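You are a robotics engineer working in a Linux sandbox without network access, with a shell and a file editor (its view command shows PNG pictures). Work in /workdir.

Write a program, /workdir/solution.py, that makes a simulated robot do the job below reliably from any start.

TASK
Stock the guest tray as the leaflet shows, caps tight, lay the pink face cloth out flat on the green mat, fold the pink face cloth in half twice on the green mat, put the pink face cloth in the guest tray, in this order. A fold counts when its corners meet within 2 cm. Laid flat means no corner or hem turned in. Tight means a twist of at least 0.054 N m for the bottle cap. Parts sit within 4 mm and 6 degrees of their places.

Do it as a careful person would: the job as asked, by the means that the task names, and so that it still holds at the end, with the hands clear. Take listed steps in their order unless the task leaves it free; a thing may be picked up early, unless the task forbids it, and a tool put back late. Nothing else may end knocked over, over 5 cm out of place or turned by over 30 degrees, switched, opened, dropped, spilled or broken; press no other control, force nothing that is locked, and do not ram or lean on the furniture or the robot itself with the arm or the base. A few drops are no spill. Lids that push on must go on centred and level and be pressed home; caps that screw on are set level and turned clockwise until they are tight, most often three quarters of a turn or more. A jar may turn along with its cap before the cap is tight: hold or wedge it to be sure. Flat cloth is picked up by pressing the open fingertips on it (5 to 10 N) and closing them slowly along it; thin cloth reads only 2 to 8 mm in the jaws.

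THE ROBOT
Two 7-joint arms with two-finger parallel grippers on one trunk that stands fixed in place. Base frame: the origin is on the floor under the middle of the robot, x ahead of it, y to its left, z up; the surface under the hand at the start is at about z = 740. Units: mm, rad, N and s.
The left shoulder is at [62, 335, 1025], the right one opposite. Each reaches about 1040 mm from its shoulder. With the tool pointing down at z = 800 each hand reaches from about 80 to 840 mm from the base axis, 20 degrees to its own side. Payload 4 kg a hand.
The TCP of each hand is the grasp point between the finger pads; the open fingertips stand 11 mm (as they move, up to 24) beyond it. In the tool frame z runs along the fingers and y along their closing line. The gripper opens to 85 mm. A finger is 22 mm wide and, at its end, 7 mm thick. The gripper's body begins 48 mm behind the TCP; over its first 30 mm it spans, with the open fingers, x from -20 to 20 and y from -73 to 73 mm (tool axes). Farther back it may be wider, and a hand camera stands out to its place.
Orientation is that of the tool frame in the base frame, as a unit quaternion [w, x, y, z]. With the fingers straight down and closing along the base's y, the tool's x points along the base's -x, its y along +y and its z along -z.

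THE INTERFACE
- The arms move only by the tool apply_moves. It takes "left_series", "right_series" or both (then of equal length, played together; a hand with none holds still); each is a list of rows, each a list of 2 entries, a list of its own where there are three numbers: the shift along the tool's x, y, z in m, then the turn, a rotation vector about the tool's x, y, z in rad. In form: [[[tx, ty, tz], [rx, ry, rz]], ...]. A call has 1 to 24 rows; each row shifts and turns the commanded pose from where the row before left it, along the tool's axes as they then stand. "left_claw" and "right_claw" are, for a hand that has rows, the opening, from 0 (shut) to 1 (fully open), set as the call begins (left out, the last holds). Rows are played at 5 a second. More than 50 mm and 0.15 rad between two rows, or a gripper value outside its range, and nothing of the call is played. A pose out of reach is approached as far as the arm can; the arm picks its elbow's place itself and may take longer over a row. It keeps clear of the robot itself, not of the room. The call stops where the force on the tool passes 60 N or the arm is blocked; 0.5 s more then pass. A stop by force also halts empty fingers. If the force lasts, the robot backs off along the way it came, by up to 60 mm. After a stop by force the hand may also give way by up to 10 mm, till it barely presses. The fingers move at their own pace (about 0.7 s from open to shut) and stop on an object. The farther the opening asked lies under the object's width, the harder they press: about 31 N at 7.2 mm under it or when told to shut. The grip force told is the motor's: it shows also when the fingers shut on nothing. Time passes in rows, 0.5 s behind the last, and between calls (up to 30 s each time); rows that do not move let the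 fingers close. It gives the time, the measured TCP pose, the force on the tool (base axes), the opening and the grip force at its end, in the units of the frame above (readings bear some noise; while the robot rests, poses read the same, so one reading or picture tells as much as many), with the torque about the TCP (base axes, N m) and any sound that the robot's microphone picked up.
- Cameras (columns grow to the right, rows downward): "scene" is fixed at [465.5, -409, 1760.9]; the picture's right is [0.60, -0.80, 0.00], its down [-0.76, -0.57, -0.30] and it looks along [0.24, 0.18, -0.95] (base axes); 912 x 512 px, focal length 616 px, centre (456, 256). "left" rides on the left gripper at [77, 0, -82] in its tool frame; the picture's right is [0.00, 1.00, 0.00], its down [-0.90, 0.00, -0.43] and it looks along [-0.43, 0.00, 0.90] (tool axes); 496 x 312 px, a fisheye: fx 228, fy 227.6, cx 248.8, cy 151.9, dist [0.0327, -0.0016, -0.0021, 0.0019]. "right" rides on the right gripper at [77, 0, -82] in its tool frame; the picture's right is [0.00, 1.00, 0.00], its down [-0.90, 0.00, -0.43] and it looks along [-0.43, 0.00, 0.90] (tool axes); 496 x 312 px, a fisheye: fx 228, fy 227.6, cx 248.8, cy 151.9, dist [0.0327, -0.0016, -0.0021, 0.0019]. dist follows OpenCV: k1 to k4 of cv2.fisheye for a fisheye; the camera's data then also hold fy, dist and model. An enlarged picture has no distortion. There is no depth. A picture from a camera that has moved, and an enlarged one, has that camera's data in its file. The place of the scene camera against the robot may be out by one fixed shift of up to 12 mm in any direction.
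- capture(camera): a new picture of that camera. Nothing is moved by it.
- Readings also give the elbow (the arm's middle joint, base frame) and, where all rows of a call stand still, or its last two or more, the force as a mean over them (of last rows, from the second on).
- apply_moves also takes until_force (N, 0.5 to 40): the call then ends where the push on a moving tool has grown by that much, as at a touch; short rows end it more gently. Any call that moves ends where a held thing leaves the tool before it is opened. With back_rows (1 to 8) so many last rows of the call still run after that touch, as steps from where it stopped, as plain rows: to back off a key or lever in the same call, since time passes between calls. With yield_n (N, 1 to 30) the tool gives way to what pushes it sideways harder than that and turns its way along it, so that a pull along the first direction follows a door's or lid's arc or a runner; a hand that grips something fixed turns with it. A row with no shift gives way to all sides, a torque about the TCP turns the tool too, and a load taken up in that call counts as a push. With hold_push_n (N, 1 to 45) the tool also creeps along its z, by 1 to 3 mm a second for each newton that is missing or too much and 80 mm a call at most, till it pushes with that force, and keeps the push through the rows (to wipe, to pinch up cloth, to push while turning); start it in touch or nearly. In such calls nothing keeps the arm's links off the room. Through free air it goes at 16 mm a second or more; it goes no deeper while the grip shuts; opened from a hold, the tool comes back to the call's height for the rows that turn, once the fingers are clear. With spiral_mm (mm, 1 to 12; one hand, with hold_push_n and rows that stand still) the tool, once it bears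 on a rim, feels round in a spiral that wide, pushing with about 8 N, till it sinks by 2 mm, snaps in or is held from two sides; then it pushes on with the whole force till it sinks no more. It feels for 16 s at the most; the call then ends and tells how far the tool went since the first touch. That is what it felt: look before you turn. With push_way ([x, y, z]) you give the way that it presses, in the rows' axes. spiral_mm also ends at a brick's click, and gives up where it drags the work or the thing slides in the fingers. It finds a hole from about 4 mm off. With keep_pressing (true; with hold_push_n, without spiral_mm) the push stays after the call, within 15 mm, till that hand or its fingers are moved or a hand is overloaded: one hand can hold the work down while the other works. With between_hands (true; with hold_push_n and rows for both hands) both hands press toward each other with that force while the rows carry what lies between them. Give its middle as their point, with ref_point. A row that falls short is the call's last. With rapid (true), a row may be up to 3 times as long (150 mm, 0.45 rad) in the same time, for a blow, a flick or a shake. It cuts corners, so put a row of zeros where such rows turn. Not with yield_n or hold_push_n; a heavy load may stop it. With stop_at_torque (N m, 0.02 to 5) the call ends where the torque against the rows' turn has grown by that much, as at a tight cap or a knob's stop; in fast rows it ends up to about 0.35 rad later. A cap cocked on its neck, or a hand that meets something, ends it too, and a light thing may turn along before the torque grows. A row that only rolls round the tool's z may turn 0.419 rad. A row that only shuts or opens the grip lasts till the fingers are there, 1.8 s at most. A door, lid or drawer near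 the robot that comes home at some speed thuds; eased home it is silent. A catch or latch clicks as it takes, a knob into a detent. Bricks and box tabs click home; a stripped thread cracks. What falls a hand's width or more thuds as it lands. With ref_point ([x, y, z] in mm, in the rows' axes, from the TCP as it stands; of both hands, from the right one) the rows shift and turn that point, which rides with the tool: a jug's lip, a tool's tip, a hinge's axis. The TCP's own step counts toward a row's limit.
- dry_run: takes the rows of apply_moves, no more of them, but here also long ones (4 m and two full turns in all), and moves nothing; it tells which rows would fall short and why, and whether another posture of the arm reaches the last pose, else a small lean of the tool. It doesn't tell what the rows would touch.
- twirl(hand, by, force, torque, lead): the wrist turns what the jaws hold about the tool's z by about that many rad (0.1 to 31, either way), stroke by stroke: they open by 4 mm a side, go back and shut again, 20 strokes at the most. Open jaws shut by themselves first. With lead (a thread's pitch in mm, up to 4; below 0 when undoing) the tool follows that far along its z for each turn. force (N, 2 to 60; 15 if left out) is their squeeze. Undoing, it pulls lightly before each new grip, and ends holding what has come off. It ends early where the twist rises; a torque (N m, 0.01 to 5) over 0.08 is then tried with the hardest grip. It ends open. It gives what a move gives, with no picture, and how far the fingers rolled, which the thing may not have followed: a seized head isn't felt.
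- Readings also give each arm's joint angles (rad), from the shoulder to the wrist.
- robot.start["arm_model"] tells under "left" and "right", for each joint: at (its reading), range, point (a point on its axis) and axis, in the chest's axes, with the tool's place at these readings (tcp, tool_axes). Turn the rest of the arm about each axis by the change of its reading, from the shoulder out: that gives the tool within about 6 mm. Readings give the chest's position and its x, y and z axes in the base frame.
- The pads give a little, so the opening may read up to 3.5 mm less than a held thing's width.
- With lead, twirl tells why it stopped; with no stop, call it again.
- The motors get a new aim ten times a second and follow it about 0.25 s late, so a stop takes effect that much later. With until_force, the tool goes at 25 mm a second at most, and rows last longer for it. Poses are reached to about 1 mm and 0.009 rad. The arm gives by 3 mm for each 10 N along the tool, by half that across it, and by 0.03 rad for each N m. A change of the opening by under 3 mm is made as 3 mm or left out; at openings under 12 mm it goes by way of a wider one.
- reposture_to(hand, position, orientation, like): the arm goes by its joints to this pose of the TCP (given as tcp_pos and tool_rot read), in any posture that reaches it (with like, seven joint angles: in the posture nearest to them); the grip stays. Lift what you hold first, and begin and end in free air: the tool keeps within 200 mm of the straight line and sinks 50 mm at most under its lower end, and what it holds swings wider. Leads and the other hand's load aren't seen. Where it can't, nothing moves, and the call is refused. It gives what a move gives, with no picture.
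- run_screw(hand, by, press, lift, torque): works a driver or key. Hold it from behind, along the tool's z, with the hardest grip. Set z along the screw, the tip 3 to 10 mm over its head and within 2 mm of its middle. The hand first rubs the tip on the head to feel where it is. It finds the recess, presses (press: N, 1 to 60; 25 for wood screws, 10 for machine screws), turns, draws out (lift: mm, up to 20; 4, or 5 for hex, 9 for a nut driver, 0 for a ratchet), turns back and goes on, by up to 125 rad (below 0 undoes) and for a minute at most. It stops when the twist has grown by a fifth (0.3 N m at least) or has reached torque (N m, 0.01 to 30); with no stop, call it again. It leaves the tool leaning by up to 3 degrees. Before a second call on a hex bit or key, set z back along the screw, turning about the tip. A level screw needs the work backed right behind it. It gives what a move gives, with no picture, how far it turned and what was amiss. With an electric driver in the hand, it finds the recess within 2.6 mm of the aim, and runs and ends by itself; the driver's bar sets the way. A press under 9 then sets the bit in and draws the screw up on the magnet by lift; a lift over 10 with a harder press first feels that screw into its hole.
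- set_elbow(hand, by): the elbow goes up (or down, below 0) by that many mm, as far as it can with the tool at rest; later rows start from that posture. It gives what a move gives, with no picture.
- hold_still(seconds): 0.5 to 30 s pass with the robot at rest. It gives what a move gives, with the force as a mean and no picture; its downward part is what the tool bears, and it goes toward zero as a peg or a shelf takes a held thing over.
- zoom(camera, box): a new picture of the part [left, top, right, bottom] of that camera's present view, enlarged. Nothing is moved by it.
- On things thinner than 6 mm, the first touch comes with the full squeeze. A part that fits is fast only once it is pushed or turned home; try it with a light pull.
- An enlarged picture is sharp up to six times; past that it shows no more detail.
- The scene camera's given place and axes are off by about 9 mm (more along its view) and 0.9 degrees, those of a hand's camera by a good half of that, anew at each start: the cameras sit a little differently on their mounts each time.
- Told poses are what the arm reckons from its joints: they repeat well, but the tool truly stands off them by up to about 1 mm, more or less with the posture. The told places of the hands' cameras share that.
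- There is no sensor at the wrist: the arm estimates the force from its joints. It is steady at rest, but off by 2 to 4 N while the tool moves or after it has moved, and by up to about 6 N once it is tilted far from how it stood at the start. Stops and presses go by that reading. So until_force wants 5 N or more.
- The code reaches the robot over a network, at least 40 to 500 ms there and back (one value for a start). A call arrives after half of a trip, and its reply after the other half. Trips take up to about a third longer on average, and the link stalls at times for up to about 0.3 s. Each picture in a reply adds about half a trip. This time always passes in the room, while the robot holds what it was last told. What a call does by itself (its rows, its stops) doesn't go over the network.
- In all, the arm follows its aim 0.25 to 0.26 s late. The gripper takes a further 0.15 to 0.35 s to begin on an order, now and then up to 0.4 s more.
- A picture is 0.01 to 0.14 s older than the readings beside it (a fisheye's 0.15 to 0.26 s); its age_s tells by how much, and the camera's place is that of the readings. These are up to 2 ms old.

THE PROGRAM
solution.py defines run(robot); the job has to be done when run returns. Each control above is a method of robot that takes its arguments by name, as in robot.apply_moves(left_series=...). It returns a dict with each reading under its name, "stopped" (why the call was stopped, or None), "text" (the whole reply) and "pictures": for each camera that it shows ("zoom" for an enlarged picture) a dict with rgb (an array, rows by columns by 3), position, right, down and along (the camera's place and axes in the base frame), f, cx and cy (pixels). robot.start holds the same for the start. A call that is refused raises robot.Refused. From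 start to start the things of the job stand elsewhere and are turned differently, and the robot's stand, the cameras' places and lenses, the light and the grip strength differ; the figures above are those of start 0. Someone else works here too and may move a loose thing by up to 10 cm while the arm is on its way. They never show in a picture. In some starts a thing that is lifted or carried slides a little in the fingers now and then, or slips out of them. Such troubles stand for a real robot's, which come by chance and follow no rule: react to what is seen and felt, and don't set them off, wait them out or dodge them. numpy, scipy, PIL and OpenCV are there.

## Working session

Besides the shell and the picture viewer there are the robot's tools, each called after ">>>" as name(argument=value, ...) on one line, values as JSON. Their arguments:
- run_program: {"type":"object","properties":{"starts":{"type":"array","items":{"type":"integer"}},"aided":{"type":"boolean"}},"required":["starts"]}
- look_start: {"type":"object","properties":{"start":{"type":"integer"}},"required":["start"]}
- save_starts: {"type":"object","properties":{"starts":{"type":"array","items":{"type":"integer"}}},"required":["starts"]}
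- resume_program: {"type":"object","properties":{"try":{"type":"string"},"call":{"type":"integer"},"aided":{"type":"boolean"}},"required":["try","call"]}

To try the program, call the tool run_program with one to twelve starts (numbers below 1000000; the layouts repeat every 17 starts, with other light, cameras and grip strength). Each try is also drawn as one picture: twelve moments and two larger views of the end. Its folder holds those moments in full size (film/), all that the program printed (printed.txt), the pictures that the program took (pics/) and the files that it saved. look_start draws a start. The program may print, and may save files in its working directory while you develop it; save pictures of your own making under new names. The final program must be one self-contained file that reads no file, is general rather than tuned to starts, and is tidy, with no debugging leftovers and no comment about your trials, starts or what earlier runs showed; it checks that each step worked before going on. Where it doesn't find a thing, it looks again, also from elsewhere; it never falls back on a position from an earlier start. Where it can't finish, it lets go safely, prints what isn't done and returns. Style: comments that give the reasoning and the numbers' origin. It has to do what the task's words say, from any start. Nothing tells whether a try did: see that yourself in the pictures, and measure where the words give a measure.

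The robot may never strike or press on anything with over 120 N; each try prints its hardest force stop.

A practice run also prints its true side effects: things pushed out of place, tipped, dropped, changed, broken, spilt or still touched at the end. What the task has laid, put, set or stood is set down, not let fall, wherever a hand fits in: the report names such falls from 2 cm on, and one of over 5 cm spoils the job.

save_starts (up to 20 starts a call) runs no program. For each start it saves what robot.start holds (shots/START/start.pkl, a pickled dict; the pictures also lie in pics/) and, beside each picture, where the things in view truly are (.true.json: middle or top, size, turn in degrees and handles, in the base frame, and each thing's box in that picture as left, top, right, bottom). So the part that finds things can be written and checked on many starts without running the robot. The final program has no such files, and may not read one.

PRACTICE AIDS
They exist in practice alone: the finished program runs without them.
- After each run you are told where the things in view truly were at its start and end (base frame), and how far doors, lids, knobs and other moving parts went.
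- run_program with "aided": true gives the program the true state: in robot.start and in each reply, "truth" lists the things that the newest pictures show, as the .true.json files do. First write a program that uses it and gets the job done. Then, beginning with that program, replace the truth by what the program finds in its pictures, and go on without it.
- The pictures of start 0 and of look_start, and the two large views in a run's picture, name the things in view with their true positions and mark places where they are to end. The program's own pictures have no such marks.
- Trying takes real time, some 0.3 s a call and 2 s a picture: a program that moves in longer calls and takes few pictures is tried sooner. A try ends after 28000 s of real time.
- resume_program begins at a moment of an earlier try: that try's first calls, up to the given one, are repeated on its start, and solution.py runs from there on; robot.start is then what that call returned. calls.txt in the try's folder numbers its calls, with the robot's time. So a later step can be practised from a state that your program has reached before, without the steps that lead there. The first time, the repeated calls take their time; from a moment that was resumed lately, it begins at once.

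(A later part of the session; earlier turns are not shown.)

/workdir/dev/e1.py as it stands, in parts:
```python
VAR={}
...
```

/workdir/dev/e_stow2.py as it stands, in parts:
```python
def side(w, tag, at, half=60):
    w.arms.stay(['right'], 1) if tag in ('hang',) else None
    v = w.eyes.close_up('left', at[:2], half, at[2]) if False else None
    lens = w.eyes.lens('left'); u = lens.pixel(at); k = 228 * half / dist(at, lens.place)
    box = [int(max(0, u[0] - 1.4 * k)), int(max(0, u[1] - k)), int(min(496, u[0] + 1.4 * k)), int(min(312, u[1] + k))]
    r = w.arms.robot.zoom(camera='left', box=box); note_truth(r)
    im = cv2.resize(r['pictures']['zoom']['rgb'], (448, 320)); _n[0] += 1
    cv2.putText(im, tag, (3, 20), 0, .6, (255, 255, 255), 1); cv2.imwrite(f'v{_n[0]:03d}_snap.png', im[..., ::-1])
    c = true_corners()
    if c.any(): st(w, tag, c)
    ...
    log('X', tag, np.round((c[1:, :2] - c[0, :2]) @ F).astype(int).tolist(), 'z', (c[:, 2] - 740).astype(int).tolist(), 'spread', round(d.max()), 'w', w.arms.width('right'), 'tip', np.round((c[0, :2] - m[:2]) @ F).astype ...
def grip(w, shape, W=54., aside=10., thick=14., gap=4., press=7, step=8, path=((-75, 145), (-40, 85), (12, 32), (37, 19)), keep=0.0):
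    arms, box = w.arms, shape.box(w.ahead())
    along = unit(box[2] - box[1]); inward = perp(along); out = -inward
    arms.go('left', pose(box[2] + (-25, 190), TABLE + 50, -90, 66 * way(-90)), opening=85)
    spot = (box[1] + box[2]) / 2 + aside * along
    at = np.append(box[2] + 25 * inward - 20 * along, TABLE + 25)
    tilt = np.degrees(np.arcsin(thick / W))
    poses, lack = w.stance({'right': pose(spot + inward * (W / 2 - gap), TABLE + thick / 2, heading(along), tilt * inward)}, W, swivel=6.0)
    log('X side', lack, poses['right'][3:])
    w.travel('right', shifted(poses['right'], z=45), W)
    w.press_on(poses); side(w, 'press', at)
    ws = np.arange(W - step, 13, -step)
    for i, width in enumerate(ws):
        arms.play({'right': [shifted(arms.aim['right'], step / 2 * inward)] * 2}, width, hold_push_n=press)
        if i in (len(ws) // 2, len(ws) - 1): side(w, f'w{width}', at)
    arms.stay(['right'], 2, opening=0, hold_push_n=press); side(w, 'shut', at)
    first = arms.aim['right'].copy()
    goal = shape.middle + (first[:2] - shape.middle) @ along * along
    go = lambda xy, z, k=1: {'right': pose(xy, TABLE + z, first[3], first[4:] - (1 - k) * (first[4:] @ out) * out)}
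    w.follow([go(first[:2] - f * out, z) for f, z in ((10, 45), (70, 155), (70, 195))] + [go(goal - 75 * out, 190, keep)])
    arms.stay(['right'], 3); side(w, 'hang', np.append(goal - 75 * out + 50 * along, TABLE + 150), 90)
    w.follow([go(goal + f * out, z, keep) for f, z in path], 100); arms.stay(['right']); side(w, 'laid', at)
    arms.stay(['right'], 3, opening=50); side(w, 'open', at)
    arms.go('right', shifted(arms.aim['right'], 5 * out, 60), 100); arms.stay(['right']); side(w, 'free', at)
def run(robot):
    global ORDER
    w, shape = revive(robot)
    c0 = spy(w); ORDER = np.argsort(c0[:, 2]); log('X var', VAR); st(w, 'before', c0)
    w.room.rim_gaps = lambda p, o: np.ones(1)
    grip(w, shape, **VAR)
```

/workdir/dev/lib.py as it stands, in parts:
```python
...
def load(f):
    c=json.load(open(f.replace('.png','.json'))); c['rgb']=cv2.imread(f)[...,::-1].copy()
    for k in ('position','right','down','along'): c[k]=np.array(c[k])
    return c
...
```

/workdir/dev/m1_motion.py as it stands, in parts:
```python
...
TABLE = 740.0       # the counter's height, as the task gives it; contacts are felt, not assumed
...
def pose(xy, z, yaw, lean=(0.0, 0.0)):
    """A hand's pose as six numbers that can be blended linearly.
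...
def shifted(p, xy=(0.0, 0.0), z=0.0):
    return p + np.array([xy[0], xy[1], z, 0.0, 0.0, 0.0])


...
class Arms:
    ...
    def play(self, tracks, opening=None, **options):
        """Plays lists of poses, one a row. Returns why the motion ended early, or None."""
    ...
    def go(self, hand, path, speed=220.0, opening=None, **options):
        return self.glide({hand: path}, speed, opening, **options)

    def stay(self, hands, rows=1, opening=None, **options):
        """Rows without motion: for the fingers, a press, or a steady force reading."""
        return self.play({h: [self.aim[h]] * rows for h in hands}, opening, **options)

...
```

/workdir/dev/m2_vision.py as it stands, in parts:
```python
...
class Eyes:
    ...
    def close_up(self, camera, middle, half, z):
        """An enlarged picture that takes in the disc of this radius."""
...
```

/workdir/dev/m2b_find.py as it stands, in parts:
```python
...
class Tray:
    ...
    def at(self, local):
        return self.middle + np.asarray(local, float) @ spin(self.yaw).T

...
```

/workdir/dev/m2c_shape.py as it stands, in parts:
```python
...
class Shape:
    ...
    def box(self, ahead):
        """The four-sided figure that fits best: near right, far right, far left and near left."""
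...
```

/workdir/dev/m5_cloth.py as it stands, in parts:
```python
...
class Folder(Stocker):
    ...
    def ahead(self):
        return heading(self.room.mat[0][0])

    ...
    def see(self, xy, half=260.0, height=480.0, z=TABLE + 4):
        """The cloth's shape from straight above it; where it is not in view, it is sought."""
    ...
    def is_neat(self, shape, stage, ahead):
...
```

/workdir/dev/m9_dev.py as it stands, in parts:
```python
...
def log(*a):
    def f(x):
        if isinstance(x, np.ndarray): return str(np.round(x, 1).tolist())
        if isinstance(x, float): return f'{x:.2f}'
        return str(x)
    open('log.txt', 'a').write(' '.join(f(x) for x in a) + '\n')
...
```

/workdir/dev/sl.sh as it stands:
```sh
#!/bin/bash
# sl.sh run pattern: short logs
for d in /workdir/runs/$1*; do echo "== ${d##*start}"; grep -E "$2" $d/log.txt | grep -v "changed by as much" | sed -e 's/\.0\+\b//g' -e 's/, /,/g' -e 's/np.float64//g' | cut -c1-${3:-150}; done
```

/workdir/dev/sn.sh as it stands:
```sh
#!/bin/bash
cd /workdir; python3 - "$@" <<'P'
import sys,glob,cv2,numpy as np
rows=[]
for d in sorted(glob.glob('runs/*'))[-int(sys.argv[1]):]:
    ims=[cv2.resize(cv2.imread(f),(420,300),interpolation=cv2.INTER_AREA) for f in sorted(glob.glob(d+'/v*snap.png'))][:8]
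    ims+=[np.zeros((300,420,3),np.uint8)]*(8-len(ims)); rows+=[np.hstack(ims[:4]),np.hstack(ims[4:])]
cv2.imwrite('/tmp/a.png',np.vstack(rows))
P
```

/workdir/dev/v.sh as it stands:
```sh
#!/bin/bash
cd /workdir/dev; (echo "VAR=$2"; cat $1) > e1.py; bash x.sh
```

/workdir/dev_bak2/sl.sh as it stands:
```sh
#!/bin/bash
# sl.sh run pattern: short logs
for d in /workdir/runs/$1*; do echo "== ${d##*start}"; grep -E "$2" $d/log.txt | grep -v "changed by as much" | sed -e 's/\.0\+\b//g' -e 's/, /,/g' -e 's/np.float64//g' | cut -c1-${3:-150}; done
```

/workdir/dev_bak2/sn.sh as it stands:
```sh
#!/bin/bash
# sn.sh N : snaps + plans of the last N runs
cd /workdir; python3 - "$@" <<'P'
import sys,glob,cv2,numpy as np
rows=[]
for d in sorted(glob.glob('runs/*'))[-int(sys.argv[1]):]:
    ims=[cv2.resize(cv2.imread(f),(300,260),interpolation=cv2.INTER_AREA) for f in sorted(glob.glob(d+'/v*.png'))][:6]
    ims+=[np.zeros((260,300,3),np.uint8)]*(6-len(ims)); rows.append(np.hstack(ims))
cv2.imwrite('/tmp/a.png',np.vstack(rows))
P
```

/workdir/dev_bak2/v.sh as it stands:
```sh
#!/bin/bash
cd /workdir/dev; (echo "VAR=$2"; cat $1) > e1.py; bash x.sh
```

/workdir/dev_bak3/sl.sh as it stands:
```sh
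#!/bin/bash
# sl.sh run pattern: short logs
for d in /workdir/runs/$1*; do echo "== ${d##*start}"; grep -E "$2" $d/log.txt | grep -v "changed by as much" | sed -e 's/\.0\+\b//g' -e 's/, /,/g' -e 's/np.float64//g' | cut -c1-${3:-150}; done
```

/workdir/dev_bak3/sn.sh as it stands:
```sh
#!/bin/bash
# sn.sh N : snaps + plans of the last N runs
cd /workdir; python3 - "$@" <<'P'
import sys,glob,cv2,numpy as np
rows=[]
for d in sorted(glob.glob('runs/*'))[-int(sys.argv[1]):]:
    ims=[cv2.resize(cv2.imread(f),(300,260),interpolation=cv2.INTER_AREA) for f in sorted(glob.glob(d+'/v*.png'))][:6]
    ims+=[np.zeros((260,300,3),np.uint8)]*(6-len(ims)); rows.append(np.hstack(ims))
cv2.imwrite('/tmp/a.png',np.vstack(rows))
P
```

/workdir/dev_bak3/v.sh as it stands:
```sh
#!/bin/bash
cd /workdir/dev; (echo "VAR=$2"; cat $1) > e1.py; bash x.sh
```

View /tmp/a.png

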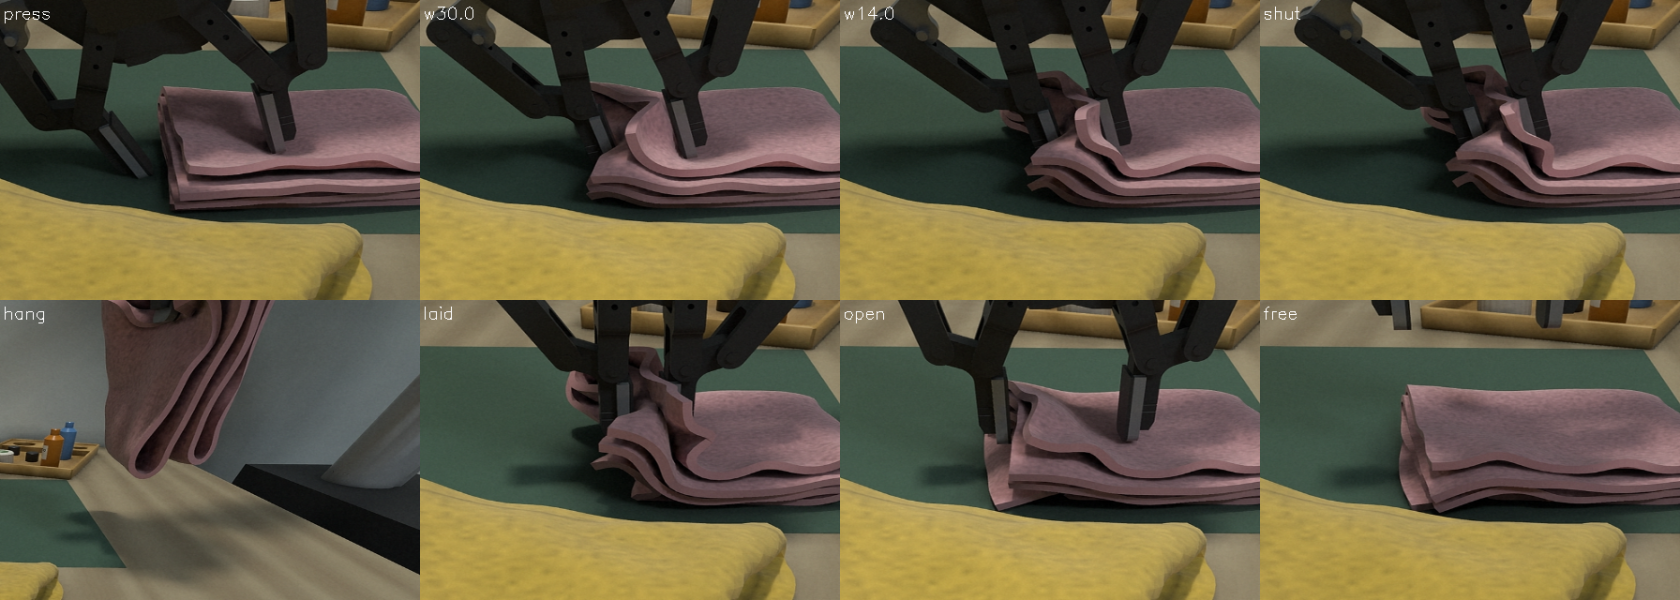

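```bash
cd /workdir; sed -n 1,45p dev/m2b_find.py; cat dev/m2c_shape.py | sed -n 55,91p; grep -h -A8 '"guest tray inside"' shots/0/pics/*scene*.true.json | head -20; python3 -c "
import json,glob
t=json.load(open(glob.glob('shots/0/pics/*scene*.true.json')[0]))
for x in (t if isinstance(t,list) else t['things']):
    if 'tray' in x['name'] or 'pink' in x['name']: print(x)"
```

```text
# ---------------------------------------------------------------- round things

def tones(rgb, blur):
    """Log brightness and the two chromas as channels, weighted so that their edges count alike."""
    smooth = cv2.GaussianBlur(rgb.astype(np.float32), (0, 0), blur)
    red, blue = chroma(smooth)
    return np.dstack([0.5 * np.log(smooth.mean(2) + 4), 1.5 * red, blue])


def rim_score(plan, radius):
    """For each cell, how clear an edge runs round it at this radius, from 0 to 1."""
    tone = tones(plan.rgb, 0.8 / plan.step)
    gy, gx = np.gradient(tone, plan.step, axis=(0, 1))
    total = np.zeros(tone.shape[:2], np.float32)
    angles = np.arange(0, 360, 15)
    for c, s in way(angles).T:
        across = np.linalg.norm(gx * c + gy * s, axis=2)
        along = np.linalg.norm(gy * c - gx * s, axis=2)
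        edge = np.clip((across - along) / 0.05, 0, 1).astype(np.float32) * plan.seen
        shift = np.float32([[1, 0, -c * radius / plan.step], [0, 1, -s * radius / plan.step]])
        total += cv2.warpAffine(edge, shift, total.shape[::-1])
    return total / len(angles)


def fit_circle(view, guess, z, radius, slack=2.5):
    """A level circle's middle, from the edge found along 72 spokes, and the share that agree."""
    spokes = way(np.arange(0, 360, 5)).T
    middle = np.asarray(guess, float)
    for reach in (slack, 1.5):
        radii = radius + np.arange(-reach - 1, reach + 1.01, 0.1)
        strip = view.sample(at_level(middle + spokes[:, None] * radii[:, None], z))
        tone = tones(cv2.GaussianBlur(strip.astype(np.float32), (0, 0), 2.5, sigmaY=0.5), 0.5)
        slope = np.linalg.norm(np.gradient(tone, 0.1, axis=1), axis=2)[:, 10:-10]
        found = middle + spokes * radii[10:-10][slope.argmax(1)][:, None]
        weight = np.clip(slope.max(1) / 0.08, 0, 1)
        fit = least_squares(lambda c: np.append((np.linalg.norm(found - c[:2], axis=1) - c[2]) * weight,
                                                2 * (c[2] - radius)),
                            [*middle, radius], loss='cauchy', f_scale=0.3)
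        middle = fit.x[:2]
    miss = np.abs(np.linalg.norm(found - middle, axis=1) - fit.x[2])
    fit_circle.radius = fit.x[2]  #DEV
    return middle, float(np.mean((miss < 0.6) & (weight > 0.3)))

        """Pairs of corners, anticlockwise, that may be the ends of one hem: (merit, first, second)."""
        corners, count, found = self.corners(), len(self.outline), []
        for first in corners:
            for second in corners:
                length, span = (second.at - first.at) % count, dist(first.xy, second.xy)
                if 130 < span < 2 * HALF + 12:
                    # A hem that waves up and down looks short; one that is hidden in part, long.
                    miss = (length - 2 * HALF) / (45 if length < 2 * HALF else 70)
                    between = sum(1 - 0.6 * c.angle / 135 for c in corners if 0 < (c.at - first.at) % count < length)
                    fit = max(np.exp(-miss ** 2 - between), 0.1 * span / (2 * HALF))
                    found.append((first.merit * second.merit * fit, first, second))
        return sorted(found, key=lambda hem: -hem[0])

    def box(self, ahead):
        """The four-sided figure that fits best: near right, far right, far left and near left."""
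        turn = cv2.minAreaRect(self.outline.astype(np.float32))[2]
        turn, lines = ahead + wrap(turn - ahead, 90), []
        for normal in way(turn + np.array([180, 270, 0, 90])).T:
            out, along = self.outline @ normal, self.outline @ perp(normal)
            side = self.outline[(out > out.max() - 35) & (along > along.min() + 20) & (along < along.max() - 20)]
            for slack in (12, 5, 3):
                lines_now = fit_line(side, perp(normal))
                miss = np.abs((side - lines_now[0]) @ perp(lines_now[1]))
                side = side[miss <= max(slack, np.median(miss))]
            lines.append(lines_now)
        return np.array([crossing(lines[i], lines[(i + 1) % 4]) for i in range(4)])

    def dents(self, box):
        """How far the outline strays from the box, at its worst."""
        edges = np.vstack(np.linspace(box, np.roll(box, -1, 0), 60))
        apart = np.linalg.norm(edges[:, None] - self.outline[::2], axis=2)
        return float(max(apart.min(0).max(), apart.min(1).max()))


def side_lengths(box):
    """Those of the right, far, left and near side."""
    return np.linalg.norm(np.roll(box, -1, 0) - box, axis=1)
{"time_s": 0.0, "things": [{"name": "guest tray", "centre": [530.0, -300.0, 750.0], "size": [260.0, 186.0, 20.0], "yaw": 70.0, "tilt": 0, "foot_top_z": [740.0, 760.0], "box": [326, 270, 508, 454]}, {"name": "little shampoo bottle", "centre": [514.0, -206.0, 780.0], "size": [30.0, 30.0, 70.0], "yaw": 70.0, "tilt": 0, "foot_top_z": [745.0, 815.0], "box": [351, 324, 375, 348]}, {"name": "little lotion bottle", "centre": [481.0, -299.0, 780.0], "size": [30.0, 30.0, 70.0], "yaw": 70.0, "tilt": 0, "foot_top_z": [745.0, 815.0], "box": [384, 377, 406, 400]}, {"name": "round soap", "centre": [595.0, -240.0, 757.0], "size":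 [44.0, 44.0, 24.0], "yaw": 70.0, "tilt": 0, "foot_top_z": [745.0, 769.0], "box": [398, 297, 425, 326]}, {"name": "bottle cap", "centre": [539.0, -273.0, 753.0], "size": [23.0, 23.0, 17.0], "yaw": 70.0, "tilt": 0, "foot_top_z": [745.0, 762.0], "box": [399, 343, 414, 359]}, {"name": "bottle cap", "centre": [570.0, -335.0, 753.0], "size": [23.0, 23.0, 17.0], "yaw": 70.0, "tilt": 0, "foot_top_z": [745.0, 762.0], "box": [441, 351, 456, 367]}, {"name": "pink face cloth", "centre": [792.0, -425.0, 761.0], "corners": [[892.0, -370.0, 744.0], [751.0, -328.0, 766.0], [773.0, -565.0, 743.0], [825.0, -546.0, 745.0]], "top_z": 798.0, "own_corners": [[814.0, -353.0, 744.0], [739.0, -418.0, 743.0], [773.0, -565.0, 743.0], [892.0, -370.0, 744.0]], "lies_open": 0.33, "box": [510, 224, 647, 347]}, {"name": "green mat", "top": [640.0, -115.0, 740.0], "size": [330.0, 360.0], "yaw": -90.0}, {"name": "guest tray inside", "top": [541.0, -268.0, 745.0], "size": [178.0, 172.0], "yaw": 70.0}, {"name": "yellow t-shirt", "centre": [624.0, 154.0, 763.0], "corners": [[729.0, 148.0, 742.0], [583.0, 268.0, 745.0], [526.0, 78.0, 754.0], [680.0, 55.0, 763.0]], "top_z": 800.0, "own_corners": [[535.0, 135.0, 742.0], [605.0, 76.0, 755.0], [679.0, 67.0, 751.0], [589.0, 256.0, 741.0]], "lies_open": 0.24, "neck": [731.0, 122.0, 754.0], "box": [187, 122, 310, 233]}]}
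{'name': 'guest tray', 'centre': [530.0, -300.0, 750.0], 'size': [260.0, 186.0, 20.0], 'yaw': 70.0, 'tilt': 0, 'foot_top_z': [740.0, 760.0], 'box': [326, 270, 508, 454]}
{'name': 'pink face cloth', 'centre': [792.0, -425.0, 761.0], 'corners': [[892.0, -370.0, 744.0], [751.0, -328.0, 766.0], [773.0, -565.0, 743.0], [825.0, -546.0, 745.0]], 'top_z': 798.0, 'own_corners': [[814.0, -353.0, 744.0], [739.0, -418.0, 743.0], [773.0, -565.0, 743.0], [892.0, -370.0, 744.0]], 'lies_open': 0.33, 'box': [510, 224, 647, 347]}
{'name': 'guest tray inside', 'top': [541.0, -268.0, 745.0], 'size': [178.0, 172.0], 'yaw': 70.0}
```

View /workdir/runs/046_start243/film.png

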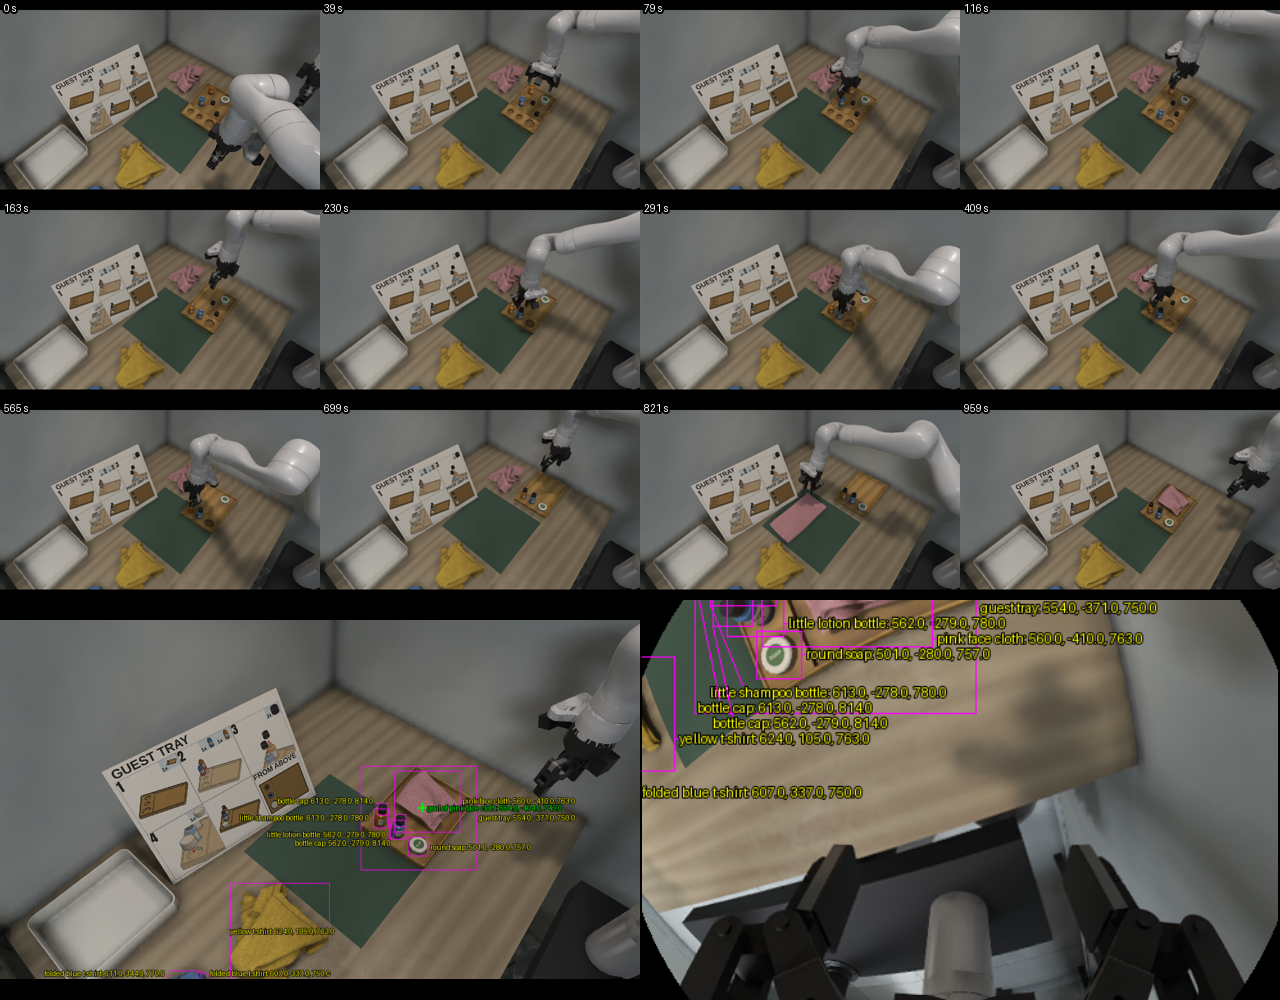

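```bash
cd /workdir; python3 - <<'E'
p='dev/e_stow2.py'; s=open(p).read()
s=s.replace("keep=0.0):","keep=0.0, rel='old', push=4, wide=54, pics=True):")
s=s.replace("""    arms.stay(['right'], 3, opening=50); side(w, 'open', at)
    arms.go('right', shifted(arms.aim['right'], 5 * out, 60), 100); arms.stay(['right']); side(w, 'free', at)
""","""    if rel == 'old':
        arms.stay(['right'], 3, opening=wide); side(w, 'open', at)
        arms.go('right', shifted(arms.aim['right'], 5 * out, 60), 100)
    elif rel == 'rev':
        arms.stay(['right'], 2, hold_push_n=push)
        for width in np.linspace(arms.width('right'), wide, 4)[1:]:
            arms.play({'right': [shifted(arms.aim['right'], (width - arms.width('right')) / 2 * out)] * 2}, width, hold_push_n=push)
        side(w, 'open', at)
        arms.go('right', shifted(arms.aim['right'], 8 * out, 60), 100)
    elif rel == 'away':
        arms.stay(['right'], 3, opening=wide); side(w, 'open', at)
        arms.go('right', [shifted(arms.aim['right'], 25 * out, 22), shifted(arms.aim['right'], 35 * out, 60)], 80)
    arms.stay(['right']); side(w, 'free', at)
    shape = w.see(shape.middle, 180.0, 360.0, TABLE + 12); w.is_neat(shape, 2, w.ahead()); log('X mid', shape.middle - goal)
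    return shape
""")
s=s.replace("    grip(w, shape, **VAR)","    shape = grip(w, shape, **VAR)\n    grip(w, shape, **dict(VAR, pics=False))")
s=s.replace("    arms, box = w.arms, shape.box(w.ahead())\n","    global PICS; PICS = pics\n    arms, box = w.arms, shape.box(w.ahead())\n")
s=s.replace("    w.arms.stay(['right'], 1) if tag in ('hang',) else None\n    v = w.eyes.close_up('left', at[:2], half, at[2]) if False else None\n","    if tag[0] in 'wph' or not PICS and tag != 'free': return\n")
s=s.replace("    arms.go('left', pose(","    if pics: arms.go('left', pose(")
s=s.replace("w.see(shape.middle, 180.0","seeit(w, shape.middle, 180.0")
s+='''
def seeit(w, *a):
    w.park = lambda hand: None
    return w.see(*a)
'''
open(p,'w').write(s)
E
sed -i 's/\[:8\]/[:4]/; s/(8-len(ims))/(4-len(ims))/; s/rows+=\[np.hstack(ims\[:4\]),np.hstack(ims\[4:\])\]/rows+=[np.hstack(ims)]/' dev/sn.sh
bash dev/v.sh e_stow2.py "dict(keep=1.0,rel='rev',path=((-75,145),(-40,85),(8,30),(26,12)))"
```

```text
built
```

>>> resume_program(try="049_start257", call=136, aided=true)

```text
start 257: the program ran to its end; ended at 416 s after 56 calls; force stops 0; side effects: none; picture: runs/051_start257/film.png
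truly, at the start (base frame, mm): guest tray middle [545.0, -383.0, 750.0], turned 69.0 degrees; little shampoo bottle middle [531.0, -289.0, 780.0], turned 69.0 degrees; little lotion bottle middle [496.0, -382.0, 780.0], turned 69.0 degrees; round soap middle [611.0, -325.0, 757.0], turned 69.0 degrees; bottle cap middle [555.0, -357.0, 753.0], turned 69.0 degrees; bottle cap middle [584.0, -420.0, 753.0], turned 69.0 degrees; pink face cloth middle [850.0, -446.0, 763.0], its own corners [[855.0, -372.0, 745.0], [803.0, -455.0, 743.0], [880.0, -582.0, 743.0], [922.0, -366.0, 744.0]], 32% lying open; green mat top [690.0, -165.0, 740.0], turned -90.0 degrees; guest tray inside top [557.0, -352.0, 745.0], turned 69.0 degrees; yellow t-shirt middle [674.0, 104.0, 763.0], its own corners (two of the hem, then the upper outer ends) [[585.0, 85.0, 742.0], [655.0, 26.0, 755.0], [729.0, 17.0, 751.0], [639.0, 206.0, 741.0]], the middle of its top edge [781.0, 72.0, 754.0], 24% lying open
truly, at the end (base frame, mm): guest tray middle [543.0, -482.0, 750.0], turned 69.0 degrees; little shampoo bottle middle [531.0, -388.0, 780.0], turned 68.0 degrees; little lotion bottle middle [495.0, -480.0, 780.0], turned 68.0 degrees; round soap middle [610.0, -425.0, 757.0], turned 69.0 degrees; bottle cap middle [554.0, -456.0, 753.0], turned 69.0 degrees; bottle cap middle [583.0, -519.0, 753.0], turned 69.0 degrees; pink face cloth middle [588.0, -88.0, 754.0], its own corners [[643.0, -25.0, 764.0], [638.0, -26.0, 743.0], [641.0, -17.0, 746.0], [644.0, -13.0, 752.0]], 26% lying open; green mat top [690.0, -165.0, 740.0], turned -90.0 degrees; guest tray inside top [556.0, -451.0, 745.0], turned 69.0 degrees; yellow t-shirt middle [674.0, 104.0, 763.0], its own corners (two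 of the hem, then the upper outer ends) [[585.0, 85.0, 742.0], [655.0, 26.0, 755.0], [729.0, 17.0, 751.0], [639.0, 206.0, 741.0]], the middle of its top edge [781.0, 72.0, 754.0], 24% lying open; folded blue t-shirt middle [657.0, 337.0, 750.0], turned -91.0 degrees; folded blue t-shirt middle [661.0, 344.0, 770.0], turned -89.0 degrees; laundry basket middle [965.0, 305.0, 765.0], turned -90.0 degrees
```

```bash
cd /workdir; bash dev/v.sh e_stow2.py "dict(keep=2.4,rel='away',wide=34,path=((-75,145),(-40,88),(12,40),(40,24)))"
```

```text
built
```

>>> resume_program(try="049_start257", call=136, aided=true)

```text
start 257: the program ran to its end; ended at 411 s after 52 calls; force stops 0; side effects: none; picture: runs/052_start257/film.png
truly, at the start (base frame, mm): guest tray middle [545.0, -383.0, 750.0], turned 69.0 degrees; little shampoo bottle middle [531.0, -289.0, 780.0], turned 69.0 degrees; little lotion bottle middle [496.0, -382.0, 780.0], turned 69.0 degrees; round soap middle [611.0, -325.0, 757.0], turned 69.0 degrees; bottle cap middle [555.0, -357.0, 753.0], turned 69.0 degrees; bottle cap middle [584.0, -420.0, 753.0], turned 69.0 degrees; pink face cloth middle [850.0, -446.0, 763.0], its own corners [[855.0, -372.0, 745.0], [803.0, -455.0, 743.0], [880.0, -582.0, 743.0], [922.0, -366.0, 744.0]], 32% lying open; green mat top [690.0, -165.0, 740.0], turned -90.0 degrees; guest tray inside top [557.0, -352.0, 745.0], turned 69.0 degrees; yellow t-shirt middle [674.0, 104.0, 763.0], its own corners (two of the hem, then the upper outer ends) [[585.0, 85.0, 742.0], [655.0, 26.0, 755.0], [729.0, 17.0, 751.0], [639.0, 206.0, 741.0]], the middle of its top edge [781.0, 72.0, 754.0], 24% lying open
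truly, at the end (base frame, mm): guest tray middle [543.0, -482.0, 750.0], turned 69.0 degrees; little shampoo bottle middle [531.0, -388.0, 780.0], turned 68.0 degrees; little lotion bottle middle [495.0, -480.0, 780.0], turned 68.0 degrees; round soap middle [610.0, -425.0, 757.0], turned 69.0 degrees; bottle cap middle [554.0, -456.0, 753.0], turned 69.0 degrees; bottle cap middle [583.0, -519.0, 753.0], turned 69.0 degrees; pink face cloth middle [511.0, -88.0, 763.0], its own corners [[443.0, -80.0, 783.0], [570.0, -15.0, 745.0], [482.0, -46.0, 798.0], [454.0, -65.0, 783.0]], 23% lying open; green mat top [690.0, -165.0, 740.0], turned -90.0 degrees; guest tray inside top [556.0, -451.0, 745.0], turned 69.0 degrees; yellow t-shirt middle [674.0, 104.0, 763.0], its own corners (two of the hem, then the upper outer ends) [[585.0, 85.0, 742.0], [655.0, 26.0, 755.0], [729.0, 17.0, 751.0], [639.0, 206.0, 741.0]], the middle of its top edge [781.0, 72.0, 754.0], 24% lying open; folded blue t-shirt middle [657.0, 337.0, 750.0], turned -91.0 degrees; folded blue t-shirt middle [661.0, 344.0, 770.0], turned -89.0 degrees; laundry basket middle [965.0, 305.0, 765.0], turned -90.0 degrees
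```

```bash
cd /workdir; bash dev/sn.sh 2; bash dev/sl.sh 05[12] '^X|amiss|lacks'
```

```text
== 257
X var {'keep': 1,'rel': 'rev','path': ((-75,145),(-40,85),(8,30),(26,12))}
X before [[7,-2],[11,-4],[1,-8]] z [3,8,15,24] spread 12 w 85.10 tip [67,112] 238
X side 0 [96.1,-14.9,-1.6]
X shut [[9,3],[14,3],[6,-14]] z [9,25,36,53] spread 19 w 14.40 tip [40,19] 9
X laid [[9,1],[13,2],[2,-21]] z [12,27,38,60] spread 25 w 14 tip [43,17] 13
X open [[8,1],[12,2],[2,0]] z [3,7,15,30] spread 12 w 54.40 tip [50,8] 4
X free [[9,2],[13,4],[3,3]] z [3,6,13,26] spread 14 w 54.40 tip [48,0] 63
X mid [-2.7,-11.1]
X side 0 [97.9,-14.9,-2.1]
X free [[9,3],[13,6],[1,5]] z [3,6,12,24] spread 14 w 54 tip [47,1] 64
X mid [-2.3,-8.2]
== 257
X var {'keep': 2.4,'rel': 'away','wide': 34,'path': ((-75,145),(-40,88),(12,40),(40,24))}
X before [[7,-2],[11,-4],[1,-8]] z [3,8,15,24] spread 12 w 85.10 tip [67,112] 238
X side 0 [96.1,-14.9,-1.6]
X shut [[10,1],[18,0],[16,-19]] z [9,26,34,51] spread 25 w 14 tip [31,27] 8
X laid [[9,6],[18,7],[20,-13]] z [176,189,196,224] spread 24 w 12.40 tip [32,25] 185
X open [[10,-122],[-6,-142],[-37,-154]] z [3,44,35,11] spread 158 w 34.40 tip [48,77] 185
X free [[10,-122],[-6,-142],[-37,-154]] z [3,44,35,11] spread 158 w 34.40 tip [47,73] 190
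X mid [-73,-1.8]
X side 0 [67,-13.8,5.9]
X free [[-31,-88],[-50,-116],[-65,-127]] z [5,58,43,43] spread 143 w 33.70 tip [98,-14] 83
X mid [0.7,2.8]
```

View /tmp/a.png

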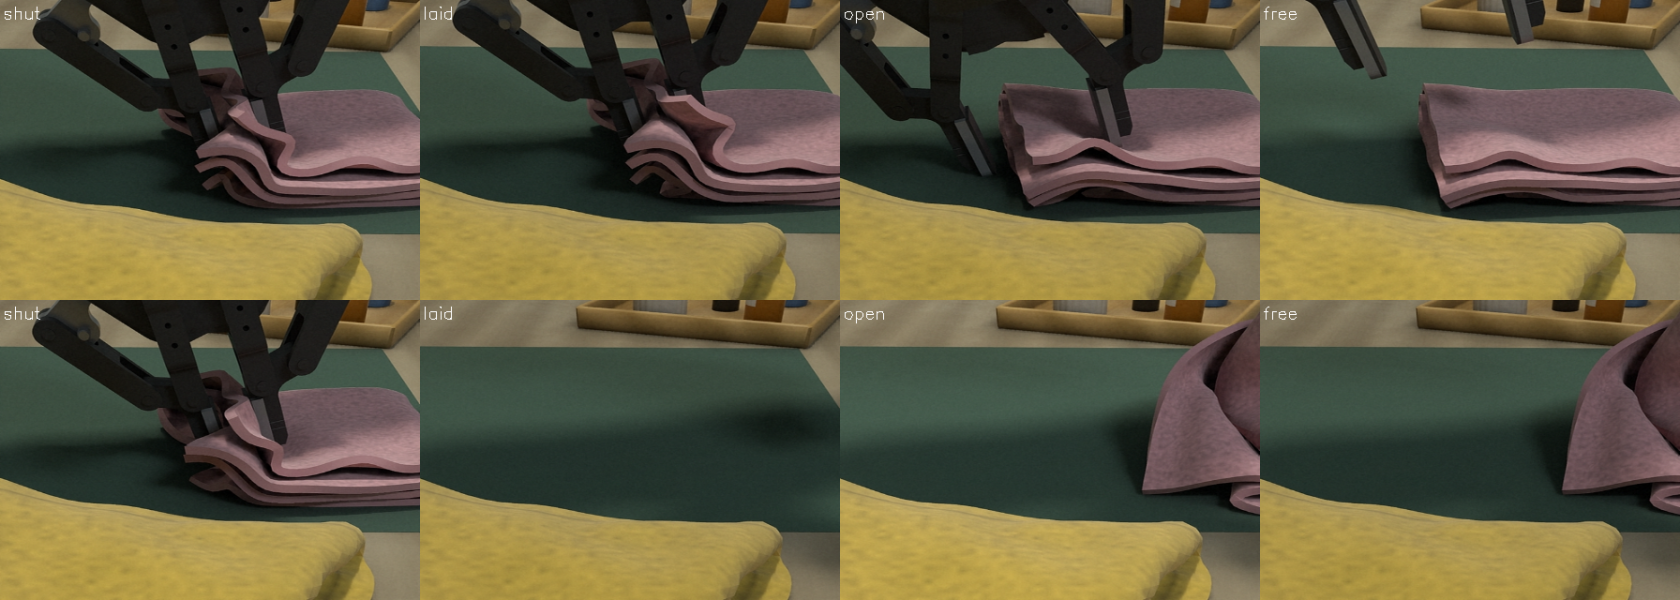

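```bash
cd /workdir; grep -n "!" runs/052_start257/log.txt | cut -c1-330 | head; sed -n 12,19p runs/052_start257/trace.txt | cut -c1-140
```

```text
6:  ! 352.10 ['right hand out of reach, approached as far as the arm can: row 1 (row 1: joint 6 at its end (1 is at the shoulder); short by 9.0 mm and 0.052 rad)']
9:  ! 358.00 ['right hand out of reach, approached as far as the arm can: row 2 (row 2: joint 6 at its end (1 is at the shoulder); short by 9.0 mm and 0.0 rad)']
[140/349.4] apply r [513.4, -86.6, 925.2, 96.0, -32.6, -2.5] F [-3.2, 1.1, -2.0] Tz 0.3 w 12.4 17.6 E [421, -231, 1216]  
[149/351.0] apply r [513.6, -86.5, 925.2, 96.0, -32.6, -2.5] F [-3.2, 1.2, -1.7] Tz 0.31 w 12.4 17.6 E [422, -231, 1216]  
[154/352.1] apply r [513.6, -86.5, 925.2, 96.0, -32.6, -2.5] F [-3.0, 1.3, -2.0] Tz 0.33 w 12.4 18.1 E [422, -231, 1216]  ['right hand out o
[161/353.2] apply r [513.6, -86.5, 925.2, 96.0, -32.6, -2.5] F [-3.2, 1.2, -1.7] Tz 0.34 w 12.4 17.7 E [422, -231, 1216]  
[174/355.9] apply r [513.6, -86.5, 925.2, 96.0, -32.6, -2.5] F [-1.8, 0.2, -0.6] Tz 0.17 w 34.4 0.0 E [422, -231, 1216]  
[179/358.0] apply r [517.8, -86.2, 929.9, 96.2, -32.0, -2.0] F [-2.8, -0.4, -0.7] Tz 0.19 w 34.4 0.0 E [417, -222, 1220]  ['right hand out o
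[181/359.1] apply r [517.8, -86.1, 929.8, 96.2, -32.0, -2.0] F [-3.0, -0.5, -0.5] Tz 0.18 w 34.4 0.0 E [417, -222, 1220]  
[186/363.7] apply r [542.7, -89.8, 979.1, -0.6, 14.0, -0.1] F [0.5, 0.1, -1.2] Tz -0.14 w 85.1 0.1 E [204, -234, 1409]  
```

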